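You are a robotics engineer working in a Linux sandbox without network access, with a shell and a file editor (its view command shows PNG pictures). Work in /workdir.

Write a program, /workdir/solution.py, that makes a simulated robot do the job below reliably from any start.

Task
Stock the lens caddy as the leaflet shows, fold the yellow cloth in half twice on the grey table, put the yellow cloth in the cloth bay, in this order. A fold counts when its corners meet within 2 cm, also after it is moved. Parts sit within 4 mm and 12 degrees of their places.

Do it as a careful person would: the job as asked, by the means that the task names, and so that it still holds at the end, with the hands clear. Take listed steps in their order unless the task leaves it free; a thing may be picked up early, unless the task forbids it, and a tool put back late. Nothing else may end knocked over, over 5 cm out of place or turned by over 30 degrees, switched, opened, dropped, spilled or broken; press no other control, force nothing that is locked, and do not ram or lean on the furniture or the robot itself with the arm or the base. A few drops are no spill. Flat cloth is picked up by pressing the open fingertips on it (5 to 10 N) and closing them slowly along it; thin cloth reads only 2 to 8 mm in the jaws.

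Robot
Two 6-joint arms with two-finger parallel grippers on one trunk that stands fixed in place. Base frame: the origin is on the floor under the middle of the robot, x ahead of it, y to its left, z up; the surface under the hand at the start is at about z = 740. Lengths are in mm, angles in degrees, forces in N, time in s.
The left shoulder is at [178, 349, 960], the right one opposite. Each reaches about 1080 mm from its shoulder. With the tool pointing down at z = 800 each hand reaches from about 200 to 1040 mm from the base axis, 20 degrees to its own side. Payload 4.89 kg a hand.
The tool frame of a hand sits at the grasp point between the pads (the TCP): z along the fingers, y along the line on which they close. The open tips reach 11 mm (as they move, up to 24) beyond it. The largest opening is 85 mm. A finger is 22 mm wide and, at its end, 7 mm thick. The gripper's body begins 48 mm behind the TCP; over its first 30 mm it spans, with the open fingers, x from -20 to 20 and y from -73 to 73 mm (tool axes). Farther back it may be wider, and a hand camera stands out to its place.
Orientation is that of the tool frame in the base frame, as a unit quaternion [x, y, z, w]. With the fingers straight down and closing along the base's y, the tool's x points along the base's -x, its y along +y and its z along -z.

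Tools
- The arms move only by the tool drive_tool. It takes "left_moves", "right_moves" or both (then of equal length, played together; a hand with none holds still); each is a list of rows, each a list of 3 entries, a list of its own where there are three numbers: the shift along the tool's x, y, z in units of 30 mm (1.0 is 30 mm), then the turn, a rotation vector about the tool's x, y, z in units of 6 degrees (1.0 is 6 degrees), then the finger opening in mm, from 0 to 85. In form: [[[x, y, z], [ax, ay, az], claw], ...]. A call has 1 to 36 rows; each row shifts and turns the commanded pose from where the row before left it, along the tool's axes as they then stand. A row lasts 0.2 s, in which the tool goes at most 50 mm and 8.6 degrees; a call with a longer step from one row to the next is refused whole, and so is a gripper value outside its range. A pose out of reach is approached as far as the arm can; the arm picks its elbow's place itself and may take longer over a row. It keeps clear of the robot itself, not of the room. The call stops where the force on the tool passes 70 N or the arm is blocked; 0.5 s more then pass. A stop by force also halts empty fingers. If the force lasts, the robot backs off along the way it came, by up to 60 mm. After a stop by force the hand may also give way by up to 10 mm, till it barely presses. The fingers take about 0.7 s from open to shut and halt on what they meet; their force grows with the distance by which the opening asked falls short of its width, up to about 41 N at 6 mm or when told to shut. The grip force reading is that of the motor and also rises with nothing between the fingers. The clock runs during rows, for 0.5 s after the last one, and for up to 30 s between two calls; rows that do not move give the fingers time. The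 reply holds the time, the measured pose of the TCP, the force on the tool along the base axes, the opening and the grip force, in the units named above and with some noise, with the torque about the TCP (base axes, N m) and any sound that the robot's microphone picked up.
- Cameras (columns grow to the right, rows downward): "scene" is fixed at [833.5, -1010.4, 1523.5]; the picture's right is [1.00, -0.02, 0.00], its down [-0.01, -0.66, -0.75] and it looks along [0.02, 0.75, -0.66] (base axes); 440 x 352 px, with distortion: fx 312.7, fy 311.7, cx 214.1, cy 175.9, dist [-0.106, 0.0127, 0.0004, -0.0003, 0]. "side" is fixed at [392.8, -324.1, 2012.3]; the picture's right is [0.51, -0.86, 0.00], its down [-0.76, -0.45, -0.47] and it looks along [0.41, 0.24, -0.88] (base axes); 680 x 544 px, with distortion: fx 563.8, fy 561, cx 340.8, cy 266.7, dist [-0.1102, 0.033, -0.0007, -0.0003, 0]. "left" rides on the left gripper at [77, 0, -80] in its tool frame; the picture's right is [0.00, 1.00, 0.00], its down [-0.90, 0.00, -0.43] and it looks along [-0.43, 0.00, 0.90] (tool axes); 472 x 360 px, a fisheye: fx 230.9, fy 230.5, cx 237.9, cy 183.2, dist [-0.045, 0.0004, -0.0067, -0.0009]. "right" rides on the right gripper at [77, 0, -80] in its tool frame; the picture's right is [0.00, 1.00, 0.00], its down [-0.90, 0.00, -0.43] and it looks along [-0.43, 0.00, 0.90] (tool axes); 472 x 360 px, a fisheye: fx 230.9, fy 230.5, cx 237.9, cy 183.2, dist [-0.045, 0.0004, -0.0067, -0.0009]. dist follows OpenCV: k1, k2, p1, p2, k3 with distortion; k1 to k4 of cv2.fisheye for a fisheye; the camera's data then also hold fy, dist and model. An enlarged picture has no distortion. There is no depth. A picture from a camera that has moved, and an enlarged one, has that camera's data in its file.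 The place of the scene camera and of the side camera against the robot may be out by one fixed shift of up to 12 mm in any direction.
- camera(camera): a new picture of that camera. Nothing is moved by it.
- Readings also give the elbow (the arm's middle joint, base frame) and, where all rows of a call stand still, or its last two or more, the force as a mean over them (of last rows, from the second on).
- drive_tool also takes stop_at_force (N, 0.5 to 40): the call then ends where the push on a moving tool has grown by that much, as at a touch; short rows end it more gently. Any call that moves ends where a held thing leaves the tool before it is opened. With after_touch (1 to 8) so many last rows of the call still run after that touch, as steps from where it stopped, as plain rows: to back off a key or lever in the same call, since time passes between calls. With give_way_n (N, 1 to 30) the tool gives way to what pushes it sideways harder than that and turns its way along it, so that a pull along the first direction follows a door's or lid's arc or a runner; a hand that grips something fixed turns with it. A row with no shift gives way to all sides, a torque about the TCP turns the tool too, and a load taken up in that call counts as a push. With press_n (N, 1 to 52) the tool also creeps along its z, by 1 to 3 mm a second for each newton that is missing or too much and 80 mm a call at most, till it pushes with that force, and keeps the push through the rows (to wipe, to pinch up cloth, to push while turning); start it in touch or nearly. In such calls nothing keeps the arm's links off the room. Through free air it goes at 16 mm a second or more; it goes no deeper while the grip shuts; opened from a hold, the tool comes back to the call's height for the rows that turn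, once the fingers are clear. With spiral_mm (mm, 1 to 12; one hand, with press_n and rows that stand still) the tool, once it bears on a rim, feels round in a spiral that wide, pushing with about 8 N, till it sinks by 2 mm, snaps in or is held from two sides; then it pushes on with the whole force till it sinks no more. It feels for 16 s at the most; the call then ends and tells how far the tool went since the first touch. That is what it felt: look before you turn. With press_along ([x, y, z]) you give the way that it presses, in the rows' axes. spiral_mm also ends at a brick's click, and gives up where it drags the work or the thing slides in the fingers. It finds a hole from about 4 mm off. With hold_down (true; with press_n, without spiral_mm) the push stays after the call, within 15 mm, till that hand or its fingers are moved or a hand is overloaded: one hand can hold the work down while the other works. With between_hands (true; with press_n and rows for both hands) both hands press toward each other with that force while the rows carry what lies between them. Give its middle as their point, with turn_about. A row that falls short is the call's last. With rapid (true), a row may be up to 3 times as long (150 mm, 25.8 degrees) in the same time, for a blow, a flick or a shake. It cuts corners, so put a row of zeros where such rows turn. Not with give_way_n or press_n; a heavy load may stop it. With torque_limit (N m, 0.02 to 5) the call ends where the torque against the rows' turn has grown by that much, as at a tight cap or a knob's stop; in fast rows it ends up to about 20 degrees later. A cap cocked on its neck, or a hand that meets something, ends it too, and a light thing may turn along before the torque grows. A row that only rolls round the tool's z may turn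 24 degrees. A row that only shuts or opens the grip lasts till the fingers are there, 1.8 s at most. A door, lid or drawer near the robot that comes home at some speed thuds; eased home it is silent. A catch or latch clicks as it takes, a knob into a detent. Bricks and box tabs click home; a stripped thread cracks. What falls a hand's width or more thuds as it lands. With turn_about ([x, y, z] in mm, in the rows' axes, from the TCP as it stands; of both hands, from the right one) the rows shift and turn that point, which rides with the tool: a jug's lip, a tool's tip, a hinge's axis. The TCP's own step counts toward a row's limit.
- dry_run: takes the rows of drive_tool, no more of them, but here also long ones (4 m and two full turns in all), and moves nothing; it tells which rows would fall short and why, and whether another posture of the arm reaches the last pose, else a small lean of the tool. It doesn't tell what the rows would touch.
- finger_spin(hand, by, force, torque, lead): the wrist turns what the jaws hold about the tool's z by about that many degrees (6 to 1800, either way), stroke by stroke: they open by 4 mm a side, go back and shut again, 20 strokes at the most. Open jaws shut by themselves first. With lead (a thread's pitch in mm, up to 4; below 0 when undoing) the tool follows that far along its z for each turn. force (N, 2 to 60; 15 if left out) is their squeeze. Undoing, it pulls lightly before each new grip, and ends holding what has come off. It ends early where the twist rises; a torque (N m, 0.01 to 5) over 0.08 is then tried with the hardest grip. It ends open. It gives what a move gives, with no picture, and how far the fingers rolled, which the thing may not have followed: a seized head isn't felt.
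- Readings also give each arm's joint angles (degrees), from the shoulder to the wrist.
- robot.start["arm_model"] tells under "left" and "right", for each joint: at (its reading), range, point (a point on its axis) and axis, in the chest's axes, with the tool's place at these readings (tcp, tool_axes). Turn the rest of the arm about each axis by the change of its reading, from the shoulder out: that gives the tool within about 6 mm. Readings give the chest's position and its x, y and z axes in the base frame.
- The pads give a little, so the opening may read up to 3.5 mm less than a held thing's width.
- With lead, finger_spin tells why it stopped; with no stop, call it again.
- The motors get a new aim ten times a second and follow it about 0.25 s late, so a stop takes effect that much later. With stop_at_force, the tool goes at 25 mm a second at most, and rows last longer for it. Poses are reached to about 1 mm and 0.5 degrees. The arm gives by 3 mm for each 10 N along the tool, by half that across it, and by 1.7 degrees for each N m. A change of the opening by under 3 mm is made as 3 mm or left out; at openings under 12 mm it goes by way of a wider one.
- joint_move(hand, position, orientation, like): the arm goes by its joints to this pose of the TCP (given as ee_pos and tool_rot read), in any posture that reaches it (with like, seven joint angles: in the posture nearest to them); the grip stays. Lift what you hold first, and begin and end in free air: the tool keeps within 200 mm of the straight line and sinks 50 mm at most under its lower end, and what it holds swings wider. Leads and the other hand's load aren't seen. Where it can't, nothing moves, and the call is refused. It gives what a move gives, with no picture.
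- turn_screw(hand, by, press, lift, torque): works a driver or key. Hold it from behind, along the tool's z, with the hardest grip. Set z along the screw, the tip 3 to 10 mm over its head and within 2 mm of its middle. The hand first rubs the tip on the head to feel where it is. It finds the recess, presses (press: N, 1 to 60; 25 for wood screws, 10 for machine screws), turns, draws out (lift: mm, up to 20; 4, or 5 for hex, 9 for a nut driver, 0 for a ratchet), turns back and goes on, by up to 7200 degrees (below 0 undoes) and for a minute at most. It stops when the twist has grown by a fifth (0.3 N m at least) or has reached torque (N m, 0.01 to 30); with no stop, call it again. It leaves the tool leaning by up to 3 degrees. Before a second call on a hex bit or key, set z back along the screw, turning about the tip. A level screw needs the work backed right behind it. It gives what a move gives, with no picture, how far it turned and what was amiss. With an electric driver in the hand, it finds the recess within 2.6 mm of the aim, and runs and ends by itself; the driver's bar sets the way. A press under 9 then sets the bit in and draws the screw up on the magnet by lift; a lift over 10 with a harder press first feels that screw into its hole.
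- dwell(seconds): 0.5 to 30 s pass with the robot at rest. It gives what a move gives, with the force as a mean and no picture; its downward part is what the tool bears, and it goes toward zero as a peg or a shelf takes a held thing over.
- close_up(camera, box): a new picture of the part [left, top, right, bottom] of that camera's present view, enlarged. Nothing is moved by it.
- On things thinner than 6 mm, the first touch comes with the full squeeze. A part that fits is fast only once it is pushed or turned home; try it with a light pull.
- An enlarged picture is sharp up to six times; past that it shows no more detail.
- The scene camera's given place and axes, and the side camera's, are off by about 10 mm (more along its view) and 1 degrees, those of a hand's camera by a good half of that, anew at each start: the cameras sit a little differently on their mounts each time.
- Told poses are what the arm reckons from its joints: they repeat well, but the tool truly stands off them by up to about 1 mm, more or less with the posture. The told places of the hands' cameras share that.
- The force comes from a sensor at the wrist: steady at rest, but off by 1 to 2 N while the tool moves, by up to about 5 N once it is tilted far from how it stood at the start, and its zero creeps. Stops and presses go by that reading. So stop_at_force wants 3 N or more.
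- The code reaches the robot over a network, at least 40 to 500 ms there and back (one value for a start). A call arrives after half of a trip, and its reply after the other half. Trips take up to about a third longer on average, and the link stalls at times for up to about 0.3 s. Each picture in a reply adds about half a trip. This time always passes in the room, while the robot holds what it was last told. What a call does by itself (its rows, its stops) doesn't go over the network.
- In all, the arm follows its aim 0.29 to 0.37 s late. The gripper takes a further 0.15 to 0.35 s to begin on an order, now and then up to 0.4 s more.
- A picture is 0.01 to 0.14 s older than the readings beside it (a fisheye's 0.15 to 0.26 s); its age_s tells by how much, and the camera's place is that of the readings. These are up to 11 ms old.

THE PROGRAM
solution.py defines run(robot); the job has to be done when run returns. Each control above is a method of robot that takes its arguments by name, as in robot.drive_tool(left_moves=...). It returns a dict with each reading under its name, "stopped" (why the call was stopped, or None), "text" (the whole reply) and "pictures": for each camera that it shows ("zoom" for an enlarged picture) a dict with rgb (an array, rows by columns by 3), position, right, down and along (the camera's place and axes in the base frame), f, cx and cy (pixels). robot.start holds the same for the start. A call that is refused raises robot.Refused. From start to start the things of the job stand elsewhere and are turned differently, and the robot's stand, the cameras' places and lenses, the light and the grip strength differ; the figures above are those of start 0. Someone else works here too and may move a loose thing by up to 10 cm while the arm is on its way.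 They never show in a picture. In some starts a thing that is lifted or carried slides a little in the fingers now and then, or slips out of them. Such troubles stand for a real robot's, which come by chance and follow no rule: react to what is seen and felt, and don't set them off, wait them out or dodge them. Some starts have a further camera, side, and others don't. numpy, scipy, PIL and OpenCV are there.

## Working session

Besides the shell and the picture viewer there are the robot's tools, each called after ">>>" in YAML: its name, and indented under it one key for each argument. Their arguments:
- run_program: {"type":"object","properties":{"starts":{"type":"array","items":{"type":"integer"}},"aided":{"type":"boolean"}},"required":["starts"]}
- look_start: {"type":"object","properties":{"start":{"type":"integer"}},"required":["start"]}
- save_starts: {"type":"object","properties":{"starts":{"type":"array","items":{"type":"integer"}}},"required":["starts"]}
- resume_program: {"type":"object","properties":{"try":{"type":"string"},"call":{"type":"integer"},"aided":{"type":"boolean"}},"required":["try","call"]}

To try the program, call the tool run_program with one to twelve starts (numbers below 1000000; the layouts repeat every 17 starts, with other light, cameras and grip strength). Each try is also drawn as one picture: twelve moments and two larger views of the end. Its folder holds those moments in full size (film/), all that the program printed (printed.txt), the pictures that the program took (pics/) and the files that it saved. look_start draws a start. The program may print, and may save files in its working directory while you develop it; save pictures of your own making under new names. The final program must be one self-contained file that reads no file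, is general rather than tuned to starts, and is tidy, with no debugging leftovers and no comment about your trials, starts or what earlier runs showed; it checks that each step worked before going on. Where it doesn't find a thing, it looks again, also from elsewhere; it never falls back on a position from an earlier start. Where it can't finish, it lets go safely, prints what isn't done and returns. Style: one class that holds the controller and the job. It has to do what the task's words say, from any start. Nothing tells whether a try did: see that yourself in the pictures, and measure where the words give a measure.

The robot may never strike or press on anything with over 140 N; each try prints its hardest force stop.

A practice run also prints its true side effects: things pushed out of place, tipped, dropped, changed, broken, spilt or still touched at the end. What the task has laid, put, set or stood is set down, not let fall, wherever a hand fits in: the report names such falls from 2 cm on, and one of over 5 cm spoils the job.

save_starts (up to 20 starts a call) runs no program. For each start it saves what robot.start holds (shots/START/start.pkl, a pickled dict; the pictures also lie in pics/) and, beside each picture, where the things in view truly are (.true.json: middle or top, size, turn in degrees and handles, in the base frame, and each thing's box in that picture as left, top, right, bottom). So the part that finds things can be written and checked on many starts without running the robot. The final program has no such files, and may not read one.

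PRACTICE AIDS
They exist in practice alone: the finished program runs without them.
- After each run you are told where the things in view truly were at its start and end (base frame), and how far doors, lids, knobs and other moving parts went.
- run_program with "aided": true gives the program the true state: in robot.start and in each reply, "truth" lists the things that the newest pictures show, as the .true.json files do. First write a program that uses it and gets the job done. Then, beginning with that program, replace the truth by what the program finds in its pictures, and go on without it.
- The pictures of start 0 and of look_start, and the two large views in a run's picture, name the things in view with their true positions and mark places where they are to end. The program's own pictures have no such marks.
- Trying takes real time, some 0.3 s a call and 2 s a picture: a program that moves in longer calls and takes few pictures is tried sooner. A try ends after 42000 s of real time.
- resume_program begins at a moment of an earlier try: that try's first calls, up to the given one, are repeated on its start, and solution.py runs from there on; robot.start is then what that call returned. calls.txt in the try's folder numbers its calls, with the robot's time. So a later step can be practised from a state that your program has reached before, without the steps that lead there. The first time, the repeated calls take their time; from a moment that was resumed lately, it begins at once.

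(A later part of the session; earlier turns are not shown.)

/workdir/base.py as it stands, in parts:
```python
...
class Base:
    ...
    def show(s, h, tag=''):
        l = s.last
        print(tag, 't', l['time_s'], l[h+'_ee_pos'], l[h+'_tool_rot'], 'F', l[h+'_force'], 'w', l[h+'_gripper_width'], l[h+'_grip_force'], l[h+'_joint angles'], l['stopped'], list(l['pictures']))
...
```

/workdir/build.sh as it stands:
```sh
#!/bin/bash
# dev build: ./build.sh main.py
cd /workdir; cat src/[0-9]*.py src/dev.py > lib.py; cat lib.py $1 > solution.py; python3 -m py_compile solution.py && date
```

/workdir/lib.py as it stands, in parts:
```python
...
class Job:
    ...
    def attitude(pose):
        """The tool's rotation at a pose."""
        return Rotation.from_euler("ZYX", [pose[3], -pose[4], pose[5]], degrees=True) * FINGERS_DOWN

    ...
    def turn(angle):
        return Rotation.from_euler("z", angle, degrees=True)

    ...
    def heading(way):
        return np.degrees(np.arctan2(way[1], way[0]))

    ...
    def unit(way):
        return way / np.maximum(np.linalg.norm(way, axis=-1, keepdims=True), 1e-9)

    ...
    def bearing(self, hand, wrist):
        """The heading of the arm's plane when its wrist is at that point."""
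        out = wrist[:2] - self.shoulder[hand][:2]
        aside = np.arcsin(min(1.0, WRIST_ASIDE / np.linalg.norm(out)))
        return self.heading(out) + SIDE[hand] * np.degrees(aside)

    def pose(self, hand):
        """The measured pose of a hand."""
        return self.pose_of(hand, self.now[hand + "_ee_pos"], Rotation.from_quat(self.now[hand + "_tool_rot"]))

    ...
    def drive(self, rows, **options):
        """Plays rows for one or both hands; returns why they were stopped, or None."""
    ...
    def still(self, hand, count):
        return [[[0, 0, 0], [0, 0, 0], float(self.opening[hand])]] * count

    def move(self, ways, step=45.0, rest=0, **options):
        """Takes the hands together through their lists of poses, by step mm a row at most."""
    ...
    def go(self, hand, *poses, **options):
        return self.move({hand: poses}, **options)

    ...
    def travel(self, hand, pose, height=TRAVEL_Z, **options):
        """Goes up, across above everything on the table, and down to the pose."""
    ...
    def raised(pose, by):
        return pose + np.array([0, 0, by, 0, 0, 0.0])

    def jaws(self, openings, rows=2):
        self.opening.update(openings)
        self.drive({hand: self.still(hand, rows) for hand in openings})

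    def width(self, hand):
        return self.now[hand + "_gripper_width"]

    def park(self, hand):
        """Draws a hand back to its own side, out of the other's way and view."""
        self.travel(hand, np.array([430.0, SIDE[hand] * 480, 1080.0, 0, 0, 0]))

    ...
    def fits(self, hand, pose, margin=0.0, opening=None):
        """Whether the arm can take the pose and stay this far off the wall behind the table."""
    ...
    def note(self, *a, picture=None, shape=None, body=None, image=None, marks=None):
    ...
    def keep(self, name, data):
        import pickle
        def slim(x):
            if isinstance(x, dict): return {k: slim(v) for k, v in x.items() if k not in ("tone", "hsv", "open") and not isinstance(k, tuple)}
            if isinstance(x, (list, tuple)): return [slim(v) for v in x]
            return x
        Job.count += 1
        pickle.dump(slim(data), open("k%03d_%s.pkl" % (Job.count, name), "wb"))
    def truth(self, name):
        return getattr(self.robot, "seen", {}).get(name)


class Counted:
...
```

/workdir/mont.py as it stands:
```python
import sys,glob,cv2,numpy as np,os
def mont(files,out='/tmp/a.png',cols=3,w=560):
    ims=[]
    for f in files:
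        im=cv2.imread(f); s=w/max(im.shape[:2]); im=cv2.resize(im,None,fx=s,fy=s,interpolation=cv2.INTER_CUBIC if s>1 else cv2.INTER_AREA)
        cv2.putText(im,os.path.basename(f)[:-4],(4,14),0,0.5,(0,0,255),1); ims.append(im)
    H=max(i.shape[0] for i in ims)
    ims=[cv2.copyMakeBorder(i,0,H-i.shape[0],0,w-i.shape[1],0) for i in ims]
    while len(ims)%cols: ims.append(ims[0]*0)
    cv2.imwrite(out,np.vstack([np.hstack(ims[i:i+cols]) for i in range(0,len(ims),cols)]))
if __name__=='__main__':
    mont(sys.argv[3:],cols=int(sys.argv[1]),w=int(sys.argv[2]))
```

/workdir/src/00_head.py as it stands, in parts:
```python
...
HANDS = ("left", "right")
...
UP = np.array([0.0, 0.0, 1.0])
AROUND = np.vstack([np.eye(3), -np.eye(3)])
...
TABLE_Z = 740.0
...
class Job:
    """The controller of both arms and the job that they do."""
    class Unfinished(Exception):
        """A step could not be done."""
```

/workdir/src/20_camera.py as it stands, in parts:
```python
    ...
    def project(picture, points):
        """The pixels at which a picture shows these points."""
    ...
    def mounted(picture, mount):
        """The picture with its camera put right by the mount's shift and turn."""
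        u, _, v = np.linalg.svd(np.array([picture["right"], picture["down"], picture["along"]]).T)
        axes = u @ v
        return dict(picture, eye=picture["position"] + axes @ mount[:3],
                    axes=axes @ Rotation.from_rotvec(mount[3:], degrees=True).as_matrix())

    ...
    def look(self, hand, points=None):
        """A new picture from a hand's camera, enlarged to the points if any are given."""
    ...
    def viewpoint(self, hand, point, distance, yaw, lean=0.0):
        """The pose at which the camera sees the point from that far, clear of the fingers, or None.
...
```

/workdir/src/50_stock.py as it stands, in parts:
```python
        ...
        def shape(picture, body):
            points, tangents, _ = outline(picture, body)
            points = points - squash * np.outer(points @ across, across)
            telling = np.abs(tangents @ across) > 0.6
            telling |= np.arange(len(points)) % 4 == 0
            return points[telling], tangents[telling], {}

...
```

View /tmp/a.png

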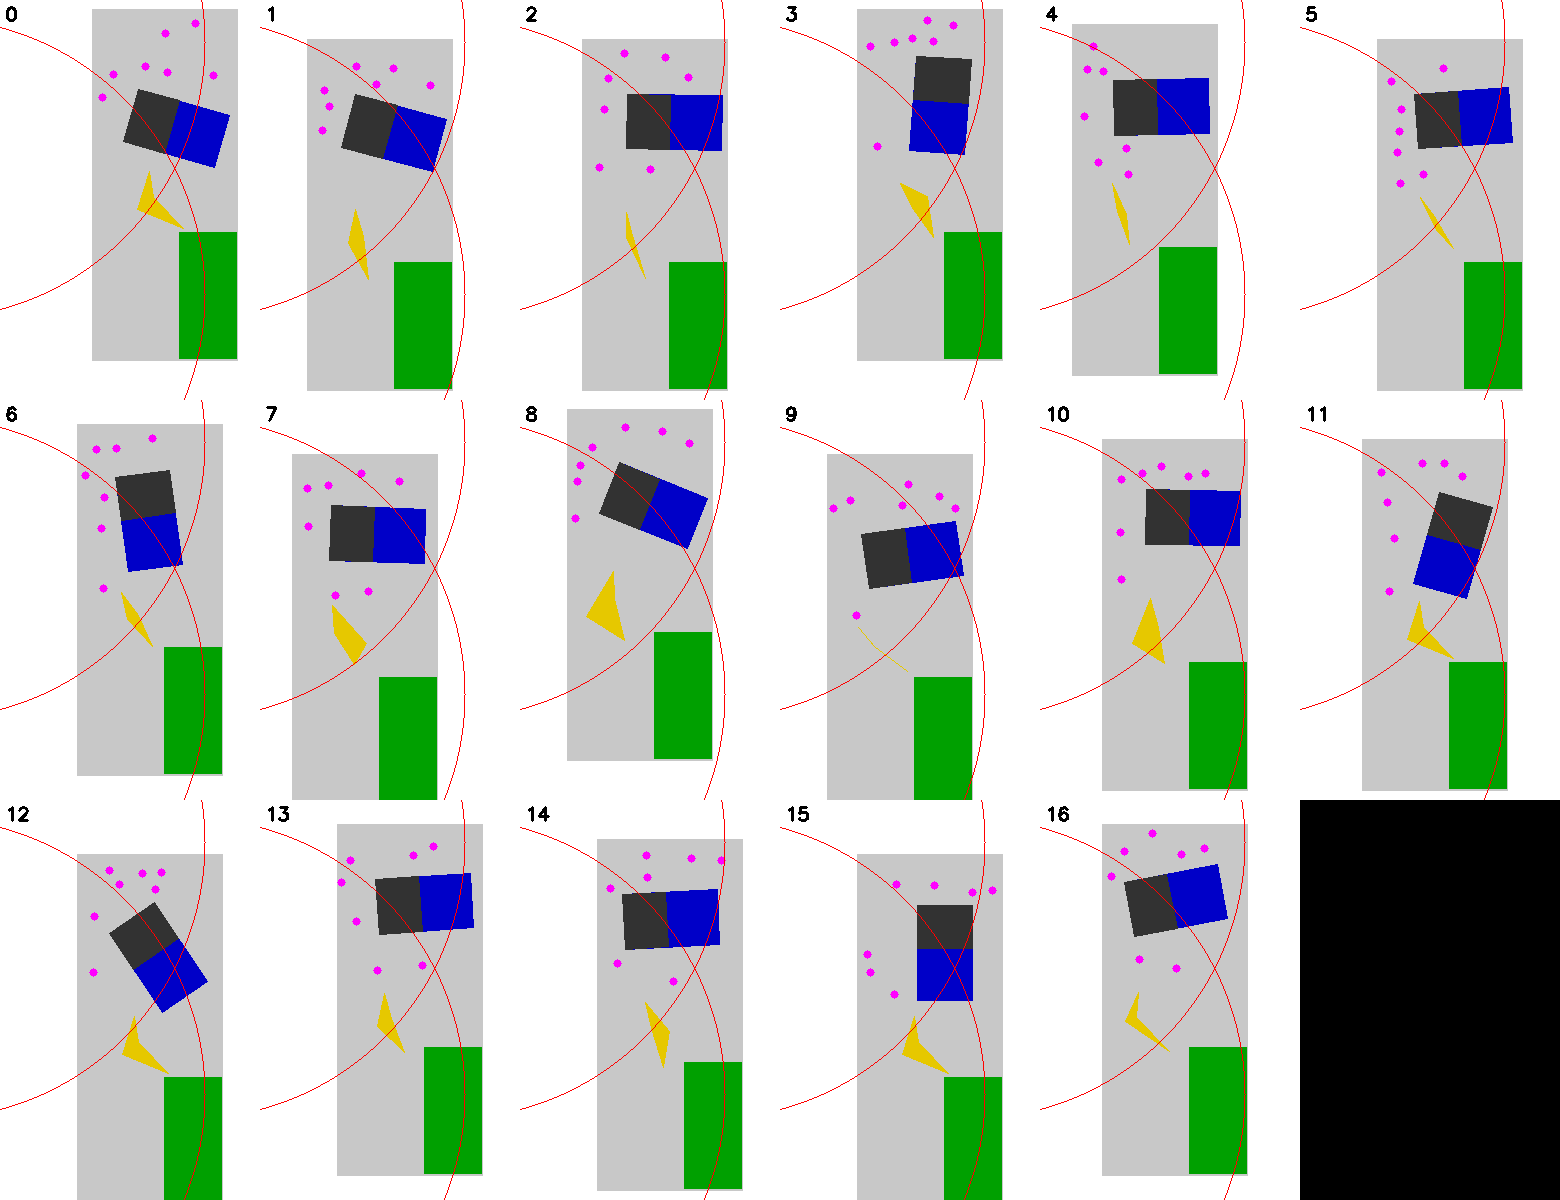

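```bash
cd /workdir && cp ex.py ex_stock.py && cat > cx.py <<'E'

class X(Job):
    def cl(s, tag=''):
        c = s.truth('yellow cloth'); q = np.array(c['own_corners'])
        s.note('CL', tag, q.astype(int).tolist(), c['top_z'], c['lies_open'], 'sides', np.linalg.norm(q - np.roll(q, 1, 0), axis=1).round())
        return q
    def st(s, tag=''):
        s.note('ST', tag, *[x for h in HANDS for x in (h[0], s.pose(h), np.array(s.now[h + '_force']), s.width(h))])
    def shot(s, tag, centre, size=420, cam='scene'):
        c = s.robot.start['pictures'].get(cam)
        if c is None: return
        c = s.mounted(c, np.zeros(6)); u = s.project(c, np.array(centre, float)); k = size / 2 * c['f'] / np.linalg.norm(centre - c['eye'])
        H, W = c['rgb'].shape[:2]
        r = s.robot.close_up(camera=cam, box=[int(max(0, u[0] - k)), int(max(0, u[1] - k)), int(min(W, u[0] + k)), int(min(H, u[1] + k))])
        s.note(tag + '_' + cam, image=r['pictures']['zoom']['rgb'])
    def shots(s, tag, centre, size=420):
        for cam in ('scene', 'side'): s.shot(tag, np.array(centre, float), size, cam)
    def top(s, tag, centre, h='right', d=330):
        s.opening[h] = 85.
        s.travel(h, s.viewpoint(h, [centre[0], centre[1], TABLE_Z], d, 0, 0), rest=2)
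        p = s.look(h, np.array([centre[0], centre[1], TABLE_Z]) + 170 * AROUND * [1, 1, 0]); s.note(tag, picture=p, marks=s.cl(tag)); s.keep(tag, dict(p=p, t=s.truth('yellow cloth'))); return p
    def yaw_for(s, h, xy, yaw):
        b = s.bearing(h, np.r_[xy[:2], 0]); return (yaw - b + 90) % 180 - 90 + b
    def pinch(s, spots, g=35, f=7, dg=5):
        """spots: hand -> pose (z ignored)"""
        for h, p in spots.items():
            s.opening[h] = g
            s.travel(h, np.r_[p[:2], 810, p[3:]], 880)
        s.move({h: [np.r_[p[:2], 769, p[3:]]] for h, p in spots.items()}, step=15)
        s.drive({h: s.still(h, 3) for h in spots}, press_n=f); s.st('pressed')
        rows = [[[0, 0, 0], [0, 0, 0], float(x)] for x in list(np.arange(g - dg, 0, -dg)) + [0, 0, 0]]
        for h in spots: s.opening[h] = 0.
        s.drive({h: rows for h in spots}, press_n=f); s.st('shut')
    def at(s, xy, z, yaw, pitch=0, roll=0): return np.array([xy[0], xy[1], z, yaw, pitch, roll], float)
E
cat > ex.py <<'E'

def run(robot):
    s = X(Counted(robot)); q = s.cl('start')
    tb = s.truth('grey table'); tc = np.array(tb.get('top', tb.get('centre')))
    C = np.array([tc[0] - 242 + 150, tc[1] - 110, 800.])
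    s.park('right')
    d = s.unit((q[2] - q[0])[:2]); p = q[0][:2] + 28 * d
    s.pinch({'left': s.at(p, 0, s.heading(d))})
    s.go('left', s.at(p, 850, s.heading(d)), step=20); s.cl('lift')
    s.go('left', s.at(C + [0, -130, 0], 1070, -90), step=30, rest=3); s.cl('hang'); s.st()
    s.go('left', s.at(C + [0, -100, 0], 1000, -90), s.at(C + [0, 125, 0], 790, -90), s.at(C + [0, 140, 0], 772, -90), step=20, rest=2); q = s.cl('laid')
    s.shots('laid', C - [0, 0, 50])
    d = s.unit((q[0] - q[2])[:2]); p = q[2][:2] + 28 * d
    s.pinch({'right': s.at(p, 0, s.heading(d))})
    s.move({'left': [s.at(C + [0, 105, 0], 960, -90)], 'right': [s.at(C + [0, -105, 0], 960, 90)]}, step=20, rest=3); s.cl('up'); s.st()
    for w in range(112, 140, 4):
        s.move({'left': [s.at(C + [0, w, 0], 960, -90)], 'right': [s.at(C + [0, -w, 0], 960, 90)]}, step=20, rest=3); s.cl(w); s.st()
        if s.now['right_force'][1] - s.now['left_force'][1] > 4: break
    s.shots('tent', C + [0, 0, 80]); s.note('L', picture=s.look('left')); s.note('R', picture=s.look('right'))
    w -= 3
    s.move({'left': [s.at(C + [0, w, 0], 775, -90)], 'right': [s.at(C + [0, -w, 0], 775, 90)]}, step=12, rest=3); s.cl('down'); s.st()
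    s.shots('down', C - [0, 0, 50])
    s.move({'left': [s.at(C + [70, w, 0], 940, -90)], 'right': [s.at(C + [70, -w, 0], 940, 90)]}, step=20, rest=3); s.cl('up'); s.st()
    s.move({'left': [s.at(C + [-90, w, 0], 772, -90)], 'right': [s.at(C + [-90, -w, 0], 772, 90)]}, step=15, rest=3); s.cl('dragged'); s.st()
    s.jaws({'left': 35., 'right': 35.}, 4)
    s.move({h: [s.raised(s.pose(h), 120)] for h in HANDS}, step=20); s.park('left')
    s.top('tri', C); q = s.cl()
    k = 1 if q[1][2] > q[3][2] else 3
    d = s.unit(((q[0] + q[2]) / 2 - q[k])[:2]); p = q[k][:2] + 28 * d
    s.pinch({'right': s.at(p, 0, s.yaw_for('right', p, s.heading(d)))}); s.cl('apex')
    s.go('right', s.raised(s.pose('right'), 80), step=15, rest=2); s.cl('apex up'); s.st(); s.shots('apex', C - [0, 0, 30])
E
cat cx.py ex.py > /tmp/m.py; ./build.sh /tmp/m.py
```

```text
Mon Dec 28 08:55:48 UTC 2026
```

>>> run_program:
  starts: [1,10,14]
  aided: true

```text
start 1: the program ran to its end; ended at 83 s after 43 calls; force stops 0; side effects: care cloth is still touched; picture: runs/011_start1/film.png
truly, at the start (base frame, mm): lens caddy middle [747.0, 116.0, 754.0], turned -105.0 degrees; spare lens middle [621.0, 337.0, 761.0], turned -152.0 degrees; air blower middle [508.0, 126.0, 789.0], turned -51.0 degrees; wipes tin middle [744.0, 332.0, 768.0], turned -39.0 degrees; lens fluid bottle middle [516.0, 258.0, 780.0], turned 106.0 degrees; swab tube middle [533.0, 204.0, 778.0], turned -127.0 degrees; lens brush middle [687.0, 280.0, 778.0], turned 57.0 degrees; inspection torch middle [868.0, 274.0, 777.0], turned -145.0 degrees; yellow cloth middle [609.0, -263.0, 754.0], its own corners [[617.0, -139.0, 742.0], [644.0, -228.0, 741.0], [660.0, -372.0, 741.0], [596.0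, -252.0, 778.0]], 21% lying open; grey table top [699.0, -155.0, 740.0], turned -90.0 degrees; cloth bay top [813.0, 98.0, 744.0], turned -105.0 degrees
truly, at the end (base frame, mm): lens caddy middle [747.0, 116.0, 754.0], turned -105.0 degrees; spare lens middle [621.0, 337.0, 761.0], turned -152.0 degrees; air blower middle [508.0, 126.0, 789.0], turned -51.0 degrees; wipes tin middle [744.0, 332.0, 768.0], turned -39.0 degrees; lens fluid bottle middle [516.0, 258.0, 780.0], turned 106.0 degrees; swab tube middle [533.0, 204.0, 778.0], turned -127.0 degrees; lens brush middle [687.0, 280.0, 778.0], turned 57.0 degrees; inspection torch middle [868.0, 274.0, 777.0], turned -145.0 degrees; yellow cloth middle [572.0, -156.0, 769.0], its own corners [[492.0, -90.0, 741.0], [578.0, -111.0, 741.0], [676.0, -96.0, 766.0], [584.0, -218.0, 741.0]], 22% lying open; grey table top [699.0, -155.0, 740.0], turned -90.0 degrees; cloth bay top [813.0, 98.0, 744.0], turned -105.0 degrees

start 10: the program ran to its end; ended at 96 s after 43 calls; force stops 0; side effects: care cloth is still touched; picture: runs/011_start10/film.png
truly, at the start (base frame, mm): lens caddy middle [810.0, 168.0, 754.0], turned -91.0 degrees; spare lens middle [570.0, -39.0, 761.0], turned -64.0 degrees; air blower middle [569.0, 117.0, 789.0], turned 112.0 degrees; wipes tin middle [643.0, 316.0, 768.0], turned -83.0 degrees; lens fluid bottle middle [573.0, 295.0, 780.0], turned -93.0 degrees; swab tube middle [794.0, 305.0, 778.0], turned -14.0 degrees; lens brush middle [850.0, 316.0, 778.0], turned -38.0 degrees; inspection torch middle [705.0, 337.0, 777.0], turned 134.0 degrees; yellow cloth middle [666.0, -228.0, 755.0], its own corners [[668.0, -102.0, 741.0], [694.0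, -197.0, 741.0], [715.0, -318.0, 741.0], [608.0, -253.0, 767.0]], 23% lying open; grey table top [749.0, -155.0, 740.0], turned -90.0 degrees; cloth bay top [879.0, 166.0, 744.0], turned -91.0 degrees
truly, at the end (base frame, mm): lens caddy middle [810.0, 168.0, 754.0], turned -91.0 degrees; spare lens middle [570.0, -39.0, 761.0], turned -64.0 degrees; air blower middle [569.0, 117.0, 789.0], turned 112.0 degrees; wipes tin middle [643.0, 316.0, 768.0], turned -83.0 degrees; lens fluid bottle middle [573.0, 295.0, 780.0], turned -93.0 degrees; swab tube middle [794.0, 305.0, 778.0], turned -14.0 degrees; lens brush middle [850.0, 316.0, 778.0], turned -38.0 degrees; inspection torch middle [705.0, 337.0, 777.0], turned 134.0 degrees; yellow cloth middle [634.0, -156.0, 782.0], its own corners [[587.0, -106.0, 745.0], [652.0, -194.0, 765.0], [709.0, -169.0, 741.0], [669.0, -116.0, 750.0]], 20% lying open; grey table top [749.0, -155.0, 740.0], turned -90.0 degrees; cloth bay top [879.0, 166.0, 744.0], turned -91.0 degrees; leaflet middle [893.0, -525.0, 873.0], turned -90.0 degrees

start 14: the program ran to its end; ended at 86 s after 43 calls; force stops 0; side effects: care cloth is still touched; picture: runs/011_start14/film.png
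truly, at the start (base frame, mm): lens caddy middle [804.0, 162.0, 754.0], turned -87.0 degrees; spare lens middle [812.0, -44.0, 761.0], turned -108.0 degrees; air blower middle [720.0, 374.0, 789.0], turned 106.0 degrees; wipes tin middle [624.0, 15.0, 768.0], turned -72.0 degrees; lens fluid bottle middle [725.0, 303.0, 780.0], turned 89.0 degrees; swab tube middle [870.0, 364.0, 778.0], turned 82.0 degrees; lens brush middle [971.0, 359.0, 778.0], turned -106.0 degrees; inspection torch middle [601.0, 266.0, 777.0], turned -4.0 degrees; yellow cloth middle [731.0, -234.0, 753.0], its own corners [[719.0, -114.0, 742.0], [738.0, -202.0, 741.0], [779.0, -333.0, 741.0], [797.0, -212.0, 742.0]], 31% lying open; grey table top [799.0, -155.0, 740.0], turned -90.0 degrees; cloth bay top [873.0, 166.0, 744.0], turned -87.0 degrees
truly, at the end (base frame, mm): lens caddy middle [804.0, 162.0, 754.0], turned -87.0 degrees; spare lens middle [812.0, -44.0, 761.0], turned -108.0 degrees; air blower middle [720.0, 374.0, 789.0], turned 106.0 degrees; wipes tin middle [624.0, 15.0, 768.0], turned -72.0 degrees; lens fluid bottle middle [725.0, 303.0, 780.0], turned 89.0 degrees; swab tube middle [870.0, 364.0, 778.0], turned 82.0 degrees; lens brush middle [971.0, 359.0, 778.0], turned -106.0 degrees; inspection torch middle [601.0, 266.0, 777.0], turned -4.0 degrees; yellow cloth middle [689.0, -178.0, 765.0], its own corners [[598.0, -117.0, 751.0], [684.0, -112.0, 742.0], [713.0, -237.0, 741.0], [755.0, -228.0, 828.0]], 21% lying open; grey table top [799.0, -155.0, 740.0], turned -90.0 degrees; cloth bay top [873.0, 166.0, 744.0], turned -87.0 degrees; leaflet middle [943.0, -525.0, 873.0], turned -90.0 degrees
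```

```bash
cd /workdir && for s in 1 10; do cut -c7-190 runs/011_start$s/log.txt | sed 's/, /,/g' | grep -vE ' (11|12)[0-9] \[\['; done; python3 mont.py 5 380 runs/011_start1/n*.jpg runs/011_start14/n*.jpg
```

```text
   0.0 c0  CL start [[617,-139,742],[644,-228,741],[660,-372,741],[596,-252,778]] 779.00 0.21 sides [120.0,93.0,145.0,141.0]
  10.7 c4  ST pressed l [622.8,-167.1,765.0,-79.4,0.0,0.2] [-1.2,0.5,6.8] 35.60 r [429.4,-479.6,1079.4,0.1,0.0,0.1] [0.3,0.4,0.3] 85.30
  15.3 c5  ST shut l [623.1,-167.2,766.5,-79.6,0.3,0.1] [-0.6,0.1,7.1] 4.00 r [429.5,-479.6,1079.3,0.1,0.0,0.1] [0.2,0.4,0.7] 85.30
  17.1 c6  CL lift [[616,-131,833],[660,-193,779],[652,-351,741],[562,-235,793]] 846.00 0.17 sides [124.0,93.0,163.0,156.0]
  19.3 c7  CL hang [[611,-243,943],[640,-316,862],[679,-335,741],[546,-335,779]] 955.00 0.13 sides [199.0,113.0,129.0,138.0]
  19.3 c7  ST  l [613.8,-278.5,956.8,-84.6,0.2,-0.2] [-0.7,0.2,-0.5] 3.60 r [429.6,-479.6,1079.2,0.1,-0.1,0.1] [0.3,-0.1,0.2] 85.30
  20.2 c8  CL laid [[611,-245,943],[637,-318,862],[679,-335,741],[544,-332,780]] 956.00 0.13 sides [197.0,112.0,129.0,141.0]
  20.2 c9 n001 laid_scene
  20.2 c10 n002 laid_side
  27.1 c13  ST pressed l [615.6,-274.3,953.1,-83.8,0.3,-1.7] [12.5,6.2,-6.1] 3.60 r [596.6,-360.2,938.1,93.2,0.8,-2.4] [-13.0,-5.9,5.9] 35.30
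  30.1 c14  ST shut l [614.4,-273.9,952.9,-83.7,-0.0,-1.7] [13.7,1.8,-5.8] 3.60 r [596.2,-359.8,936.4,93.5,0.8,-2.5] [-14.5,-1.6,5.2] 0.00
  32.7 c15  CL up [[610,-130,949],[633,-205,870],[661,-231,741],[536,-202,784]] 962.00 0.12 sides [195.0,111.0,135.0,135.0]
  32.7 c15  ST  l [607.7,-165.7,964.2,-91.1,-0.0,1.8] [-0.7,0.0,-0.1] 3.60 r [609.4,-369.7,957.4,88.2,-0.9,2.2] [-0.3,0.4,0.0] 0.00
  34.3 c16  ST  l [606.8,-153.5,959.8,-90.1,0.2,0.0] [-0.8,0.1,-0.3] 3.60 r [607.2,-377.3,960.0,90.1,-0.2,0.1] [0.3,0.4,0.4] 0.00
  35.9 c17  ST  l [607.1,-149.5,960.0,-90.1,0.2,0.0] [-0.9,-0.1,-0.1] 3.60 r [607.0,-380.3,960.2,90.1,-0.2,0.1] [-0.6,0.6,-0.1] 0.00
  37.5 c18  ST  l [607.3,-144.9,959.9,-90.1,-0.5,0.2] [-0.9,-0.2,-0.5] 3.60 r [607.4,-385.6,959.9,89.6,0.5,0.2] [0.2,0.5,-0.2] 0.00
  39.0 c19  ST  l [606.6,-140.7,960.4,-90.2,0.2,0.0] [-0.8,0.3,-0.4] 3.60 r [606.7,-389.3,959.9,90.3,-0.3,0.2] [0.2,0.4,0.4] 0.00
  40.6 c20  ST  l [607.4,-136.9,960.2,-89.5,0.2,0.1] [-0.9,0.1,-0.2] 3.60 r [607.2,-392.9,960.0,89.8,0.1,-0.2] [0.0,0.6,0.2] 0.00
  42.2 c21  CL 132 [[608,-98,946],[632,-171,866],[660,-206,741],[532,-171,782]] 958.00 0.12 sides [195.0,111.0,133.0,139.0]
  42.2 c21  ST  l [607.1,-133.3,959.8,-90.0,-0.2,-0.2] [-0.5,-0.1,-0.3] 3.60 r [606.0,-396.9,959.9,89.8,0.1,-0.2] [0.2,0.6,0.2] 0.00
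  43.8 c22  CL 136 [[608,-93,946],[632,-167,866],[660,-203,741],[532,-168,782]] 958.00 0.12 sides [196.0,112.0,133.0,139.0]
  43.8 c22  ST  l [607.0,-129.0,960.2,-90.0,0.1,0.1] [-0.2,0.1,-0.3] 3.60 r [608.2,-400.5,959.7,90.3,-0.2,0.1] [0.4,0.1,0.0] 0.00
  43.8 c23 n003 tent_scene
  43.8 c24 n004 tent_side
  43.8 c25 n005 L
  43.8 c26 n006 R
  49.5 c27  CL down [[607,-96,760],[644,-162,762],[661,-203,741],[537,-175,742]] 793.00 0.15 sides [107.0,76.0,49.0,127.0]
  49.5 c27  ST  l [606.9,-131.3,774.7,-90.0,-0.2,-0.2] [-0.8,0.6,0.6] 3.60 r [605.5,-397.5,776.5,89.9,0.2,0.0] [0.3,-0.2,1.0] 0.00
  49.5 c28 n007 down_scene
  49.5 c29 n008 down_side
  53.2 c30  CL up [[677,-97,925],[711,-167,845],[735,-202,741],[598,-176,759]] 937.00 0.13 sides [200.0,112.0,112.0,141.0]
  53.2 c30  ST  l [676.1,-132.3,939.5,-90.0,0.1,0.1] [-0.5,0.5,-0.7] 3.60 r [676.9,-398.1,939.9,89.9,0.2,0.0] [-0.3,0.0,-0.1] 0.00
  57.8 c31  CL dragged [[518,-97,758],[573,-158,767],[689,-180,741],[574,-218,741]] 788.00 0.22 sides [134.0,83.0,121.0,121.0]
  57.8 c31  ST  l [516.9,-132.2,772.2,-90.0,-0.2,-0.1] [0.0,0.5,1.3] 3.60 r [516.4,-398.0,772.6,89.9,0.2,0.0] [0.2,0.1,0.8] 0.00
  70.1 c36  CL tri [[514,-96,743],[582,-155,767],[690,-183,741],[574,-219,741]] 789.00 0.24 sides [137.0,93.0,115.0,121.0]
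  70.1 c36 n009 tri
  70.1 c36  CL  [[514,-96,743],[582,-155,767],[690,-183,741],[574,-219,741]] 789.00 0.24 sides [137.0,93.0,115.0,121.0]
  76.2 c39  ST pressed l [432.0,481.0,1078.7,-0.2,0.0,-0.3] [-0.5,0.7,-0.2] 35.60 r [605.0,-137.9,765.2,38.1,-0.0,-0.1] [0.2,-0.2,2.2] 35.60
  80.3 c40  ST shut l [431.9,481.0,1078.8,-0.2,0.0,-0.3] [-0.4,0.4,-0.3] 35.60 r [605.1,-137.9,766.2,38.1,0.1,0.1] [0.0,-0.4,7.1] 2.20
  80.3 c40  CL apex [[497,-94,741],[581,-141,760],[684,-161,744],[582,-215,741]] 782.00 0.23 sides [148.0,98.0,106.0,115.0]
  82.7 c41  CL apex up [[492,-90,741],[578,-111,741],[676,-96,766],[584,-218,741]] 837.00 0.22 sides [158.0,89.0,102.0,155.0]
  82.7 c41  ST  l [432.0,481.0,1078.7,-0.2,0.0,-0.3] [-0.7,0.4,-0.1] 35.60 r [604.3,-137.8,843.5,38.1,0.2,0.2] [-0.1,-0.4,0.4] 2.20
  82.7 c42 n011 apex_scene
  82.7 c43 n012 apex_side
   0.0 c0  CL start [[668,-102,741],[694,-197,741],[715,-318,741],[608,-253,767]] 792.00 0.23 sides [165.0,98.0,123.0,128.0]
   9.6 c4  ST pressed l [675.3,-128.6,764.4,-77.6,0.1,0.2] [-1.9,1.6,6.9] 36.00 r [429.3,-479.5,1080.7,0.0,-0.0,0.0] [0.1,0.1,-0.2] 85.20
  23.7 c5  ST shut l [674.8,-129.3,765.5,-77.7,0.1,0.4] [-0.2,0.6,6.4] 3.10 r [429.4,-479.6,1080.7,-0.0,-0.0,0.0] [0.0,0.2,-0.2] 85.20
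  25.5 c6  CL lift [[675,-100,828],[723,-178,742],[715,-308,741],[606,-240,741]] 855.00 0.22 sides [179.0,126.0,130.0,128.0]
  27.8 c7  CL hang [[670,-212,923],[727,-309,836],[713,-306,741],[634,-269,765]] 948.00 0.12 sides [172.0,142.0,96.0,90.0]
  27.8 c7  ST  l [665.8,-241.1,940.7,-83.1,0.3,-0.2] [-1.1,0.2,-1.3] 3.10 r [429.6,-479.6,1080.6,0.0,-0.0,0.0] [-0.5,0.4,-0.3] 85.20
  28.8 c8  CL laid [[668,-214,924],[704,-321,834],[713,-306,741],[634,-271,766]] 949.00 0.11 sides [171.0,144.0,95.0,90.0]
  28.8 c9 n001 laid_scene
  28.8 c10 n002 laid_side
  36.0 c13  ST pressed l [668.0,-240.2,938.1,-82.4,0.9,-1.0] [5.4,10.5,-7.2] 3.10 r [646.8,-322.4,921.1,93.0,2.0,-1.6] [-6.4,-9.5,6.8] 35.60
  38.8 c14  ST shut l [667.6,-239.8,938.1,-82.5,0.8,-1.1] [7.2,8.2,-6.7] 3.10 r [646.5,-322.6,918.9,93.4,2.1,-1.5] [-8.1,-8.1,5.7] 0.00
  41.2 c15  CL up [[662,-135,947],[657,-239,847],[683,-221,741],[616,-172,782]] 970.00 0.10 sides [175.0,144.0,111.0,93.0]
  41.2 c15  ST  l [654.6,-163.6,963.8,-90.6,-0.8,1.3] [-0.7,-0.1,-1.4] 3.10 r [657.1,-366.4,959.0,89.5,-2.4,1.5] [0.0,0.3,-0.3] 0.00
  42.9 c16  ST  l [657.5,-152.5,960.4,-90.1,0.0,-0.2] [-1.0,0.6,-0.4] 3.10 r [657.1,-377.2,960.0,90.0,0.2,0.0] [-0.3,0.4,0.0] 0.00
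  44.5 c17  ST  l [656.6,-149.4,960.3,-90.1,0.0,-0.2] [-0.5,-0.1,-0.9] 3.10 r [657.4,-381.2,959.7,90.0,0.2,0.0] [-0.1,0.4,-0.2] 0.00
  46.1 c18  ST  l [657.1,-145.0,959.7,-90.1,-0.0,0.3] [-0.9,-0.7,-0.6] 3.10 r [656.9,-384.9,960.0,90.0,0.2,0.0] [-0.2,0.4,-0.2] 0.00
  47.7 c19  ST  l [656.8,-140.9,959.9,-90.2,0.0,-0.2] [-0.1,-0.5,-1.2] 3.10 r [657.1,-389.0,960.0,90.0,-0.4,0.1] [-0.3,0.2,-0.3] 0.00
  49.4 c20  ST  l [657.0,-137.0,960.3,-89.6,-0.0,-0.2] [-0.6,0.1,-1.4] 3.10 r [656.6,-393.0,960.1,90.0,0.2,0.0] [-0.3,0.5,-0.3] 0.00
  51.0 c21  CL 132 [[664,-105,943],[664,-209,843],[682,-213,741],[620,-146,778]] 966.00 0.11 sides [176.0,144.0,104.0,98.0]
  51.0 c21  ST  l [656.6,-133.0,959.9,-90.1,-0.0,0.3] [-0.5,0.0,-0.4] 3.10 r [657.0,-397.4,960.0,90.0,0.2,0.0] [0.0,0.4,0.2] 0.00
  52.6 c22  CL 136 [[664,-101,943],[666,-205,843],[681,-210,741],[621,-142,778]] 966.00 0.11 sides [175.0,144.0,103.0,98.0]
  52.6 c22  ST  l [657.3,-129.3,959.9,-90.1,-0.1,-0.2] [-0.5,-0.4,-0.7] 3.10 r [656.8,-400.4,960.3,90.0,0.2,0.0] [-0.1,0.3,-0.3] 0.00
  52.6 c23 n003 tent_scene
  52.6 c24 n004 tent_side
  52.6 c25 n005 L
  52.6 c26 n006 R
  58.4 c27  CL down [[665,-105,757],[708,-157,742],[682,-210,741],[609,-156,743]] 793.00 0.15 sides [77.0,69.0,59.0,91.0]
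  58.4 c27  ST  l [657.6,-133.0,774.5,-90.0,0.5,0.2] [-0.3,0.5,0.6] 3.10 r [657.9,-399.8,774.4,90.0,-0.3,-0.2] [-0.1,0.2,0.0] 0.00
  58.4 c28 n007 down_scene
  58.4 c29 n008 down_side
  62.1 c30  CL up [[734,-104,922],[731,-200,820],[694,-226,741],[685,-132,762]] 947.00 0.14 sides [170.0,140.0,91.0,97.0]
  62.1 c30  ST  l [726.6,-131.8,939.6,-90.0,-0.0,-0.2] [0.4,0.7,-1.8] 3.10 r [726.6,-398.0,940.5,90.0,-0.3,-0.2] [-0.3,-0.2,-0.8] 0.00
  66.7 c31  CL dragged [[574,-104,755],[655,-220,754],[693,-225,741],[674,-139,748]] 789.00 0.23 sides [106.0,141.0,40.0,88.0]
  66.7 c31  ST  l [567.0,-132.3,772.0,-90.0,-0.0,-0.2] [-0.3,-0.1,-0.4] 3.10 r [566.4,-397.6,772.6,90.0,0.2,0.2] [-0.2,-0.2,-0.2] 0.00
  79.2 c36  CL tri [[559,-106,745],[657,-219,747],[693,-226,741],[674,-139,748]] 785.00 0.24 sides [120.0,150.0,37.0,89.0]
  79.2 c36 n009 tri
  79.2 c36  CL  [[559,-106,745],[657,-219,747],[693,-226,741],[674,-139,748]] 785.00 0.24 sides [120.0,150.0,37.0,89.0]
  85.4 c39  ST pressed l [429.3,478.1,1082.3,0.1,-0.3,0.2] [-0.9,-0.7,-1.1] 35.30 r [650.8,-152.7,765.5,29.0,0.2,-0.3] [-1.3,-0.1,8.3] 36.00
  93.2 c40  ST shut l [429.4,478.1,1082.3,0.1,-0.3,0.2] [-1.4,-0.6,-1.2] 35.30 r [650.5,-152.9,767.1,29.2,0.4,-0.3] [0.2,-0.3,6.4] 4.30
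  93.2 c40  CL apex [[563,-102,741],[655,-212,744],[686,-217,741],[669,-129,744]] 780.00 0.23 sides [109.0,143.0,32.0,90.0]
  95.7 c41  CL apex up [[587,-106,745],[652,-194,765],[709,-169,741],[669,-116,750]] 842.00 0.20 sides [83.0,111.0,67.0,67.0]
  95.7 c41  ST  l [429.5,478.1,1082.3,0.1,-0.3,0.2] [-1.3,-0.9,-1.1] 35.30 r [651.0,-152.9,843.4,29.2,0.1,-0.0] [-0.2,0.9,-0.6] 2.50
  95.7 c42 n011 apex_scene
  95.7 c43 n012 apex_side
```

View /tmp/a.png

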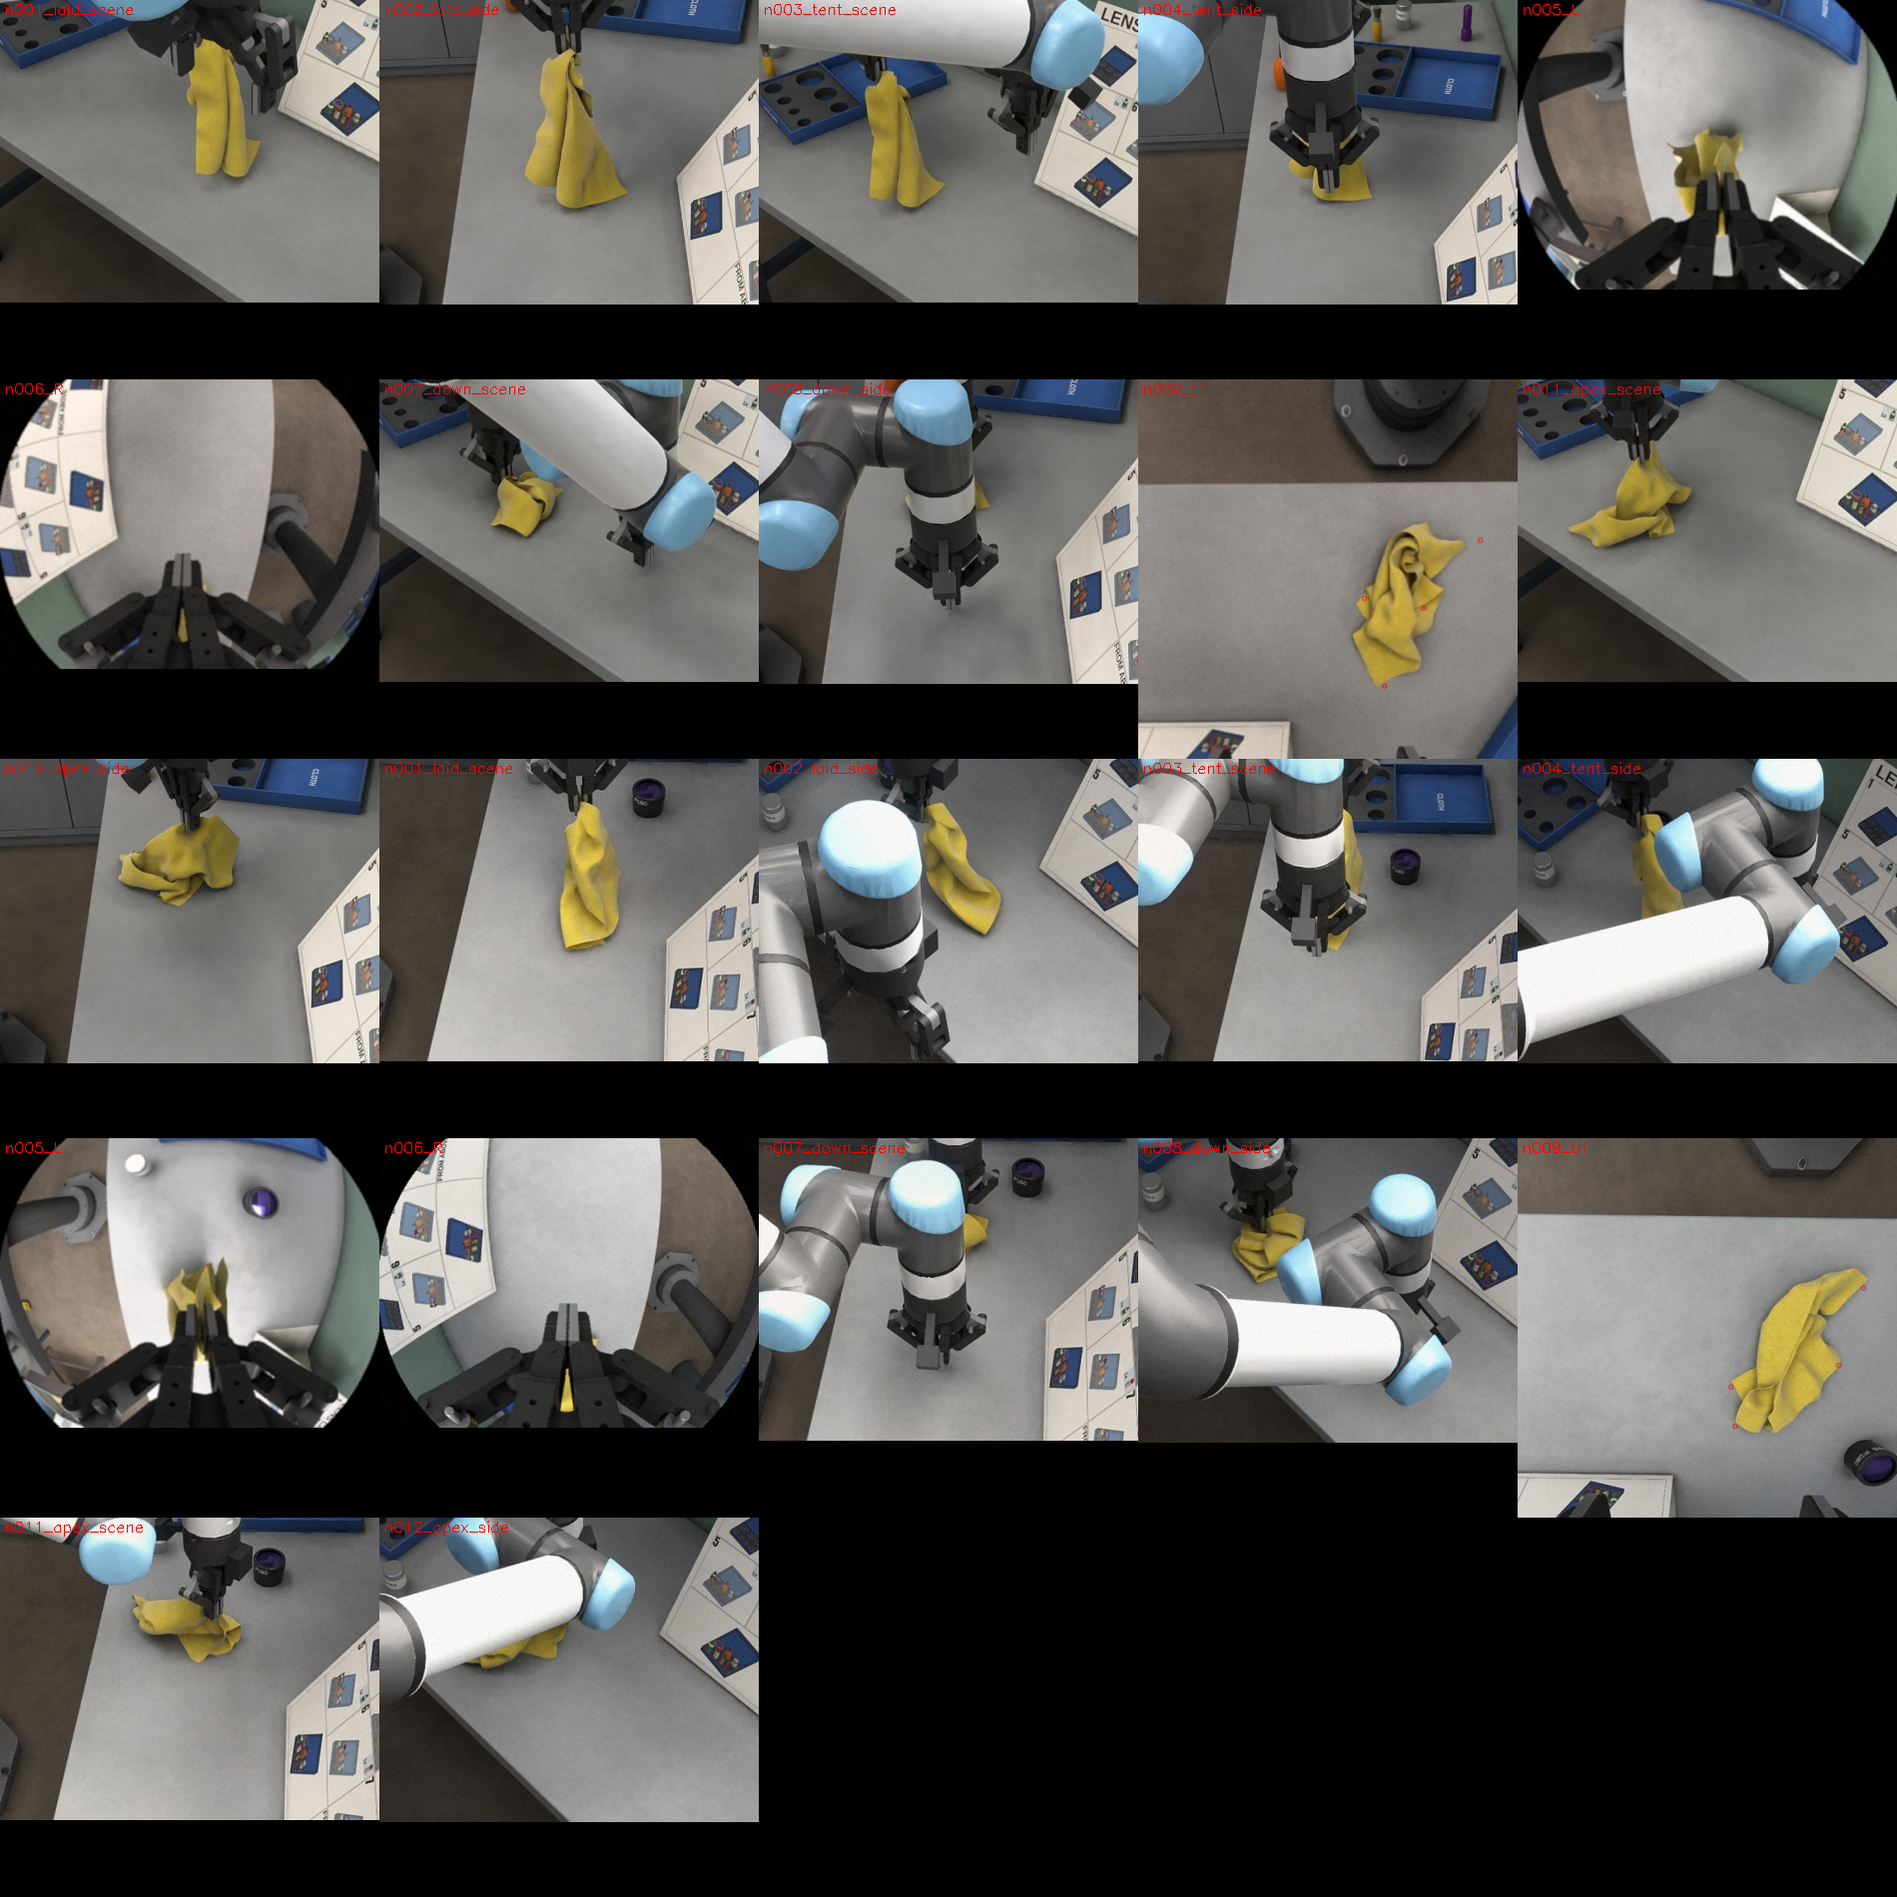

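```bash
cd /workdir && cat >> cx.py <<'E'
    def lean(s, h, p):
        """lean the hand outward about its tips until it fits"""
        p = np.array(p, float); tip = p[:3] + s.attitude(p).apply(22 * UP)
        out = s.turn(-p[3]).apply(s.unit((p[:3] - s.shoulder[h]) * [1, 1, 0]))
        for more in range(0, 50, 5):
            q = p + [0, 0, 0, 0, more * out[0], more * out[1]]; q[:3] = tip - s.attitude(q).apply(22 * UP)
            if s.fits(h, q, 5): return q
        raise s.Unfinished('reach %s %s' % (h, p))
    def mv(s, ways, **k):
        ways = {h: [s.lean(h, p) for p in w] for h, w in ways.items()}
        r = s.move(ways, **k)
        for h, w in ways.items():
            if np.linalg.norm(s.pose(h)[:3] - w[-1][:3]) > 12 and not r:
                s.note('SHORT', h, s.pose(h), w[-1], s.now['text'][:300]); raise s.Unfinished('short')
        return r
    def both(s, C, x, w, z, yl=-90, yr=90, **k):
        return s.mv({'left': [s.at(C + [x, w, 0], z, yl)], 'right': [s.at(C + [x, -w, 0], z, yr)]}, **k)
def run(robot):
    s = X(Counted(robot))
    try: main(s)
    except Job.Unfinished as e: s.note('UNFINISHED', e)
    except Exception as e:
        import traceback; s.note('CRASH', traceback.format_exc())
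E
cat > ex.py <<'E'

def main(s):
    q = s.cl('start')
    tb = s.truth('grey table'); tc = np.array(tb.get('top', tb.get('centre')))
    C = np.array([tc[0] - 242 + 150, tc[1] - 110, 800.])
    d = s.unit((q[2] - q[0])[:2]); p = q[0][:2] + 28 * d
    s.pinch({'right': s.at(p, 0, s.heading(-d))})
    s.go('right', s.at(p, 850, s.heading(-d)), step=20); s.cl('lift')
    s.mv({'right': [s.at(C + [0, 160, 0], 1070, 90)]}, step=30, rest=5); s.cl('hang'); s.st(); s.shots('hang', C + [0, 160, 100])
    s.mv({'right': [s.at(C + [0, 150, 0], 1025, 90), s.at(C + [0, -125, 0], 790, 90), s.at(C + [0, -140, 0], 772, 90)]}, step=20, rest=2); q = s.cl('laid')
    s.shots('laid', C - [0, 0, 50])
    d = s.unit((q[0] - q[2])[:2]); p = q[2][:2] + 28 * d
    s.pinch({'left': s.lean('left', s.at(p, 765, s.heading(d)))})
    s.both(C, 0, 105, 950, step=20, rest=3); s.cl('up'); s.st()
    for w in range(112, 150, 5):
        s.both(C, 0, w, 950, step=20, rest=3); s.cl(w); s.st()
        if s.now['right_force'][1] - s.now['left_force'][1] > 4: break
    s.shots('tent', C + [0, 0, 80]); s.note('L', picture=s.look('left')); s.note('R', picture=s.look('right'))
    w -= 3
    s.both(C, 0, w, 775, step=12, rest=3); s.cl('down'); s.st()
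    s.shots('down', C - [0, 0, 50])
    s.both(C, 70, w, 940, step=20, rest=3); s.cl('up'); s.st()
    s.both(C, -90, w, 772, step=15, rest=3); s.cl('dragged'); s.st()
    s.jaws({'left': 35., 'right': 35.}, 4)
    s.move({h: [s.raised(s.pose(h), 120)] for h in HANDS}, step=20); s.park('left')
    s.top('tri', C); q = s.cl()
    k = 1 if q[1][2] > q[3][2] else 3
    d = s.unit(((q[0] + q[2]) / 2 - q[k])[:2]); p = q[k][:2] + 28 * d
    s.pinch({'right': s.at(p, 0, s.yaw_for('right', p, s.heading(d)))}); s.cl('apex')
    s.go('right', s.raised(s.pose('right'), 80), step=15, rest=2); s.cl('apex up'); s.st(); s.shots('apex', C - [0, 0, 30])
E
cat > b.sh <<'E'
#!/bin/bash
cd /workdir; cat cx.py ${1:-ex.py} > /tmp/m.py; ./build.sh /tmp/m.py
E
chmod +x b.sh; ./b.sh
cat > show.sh <<'E'
#!/bin/bash
# show.sh run_start [grep -v pattern]
cut -c7-${3:-200} /workdir/runs/$1/log.txt | sed 's/, /,/g; s/\.0\([],]\)/\1/g; s/  */ /g' | grep -vE "${2:-^$}|_scene$|_side$"
E
chmod +x show.sh
```

```text
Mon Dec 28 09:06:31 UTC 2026
```

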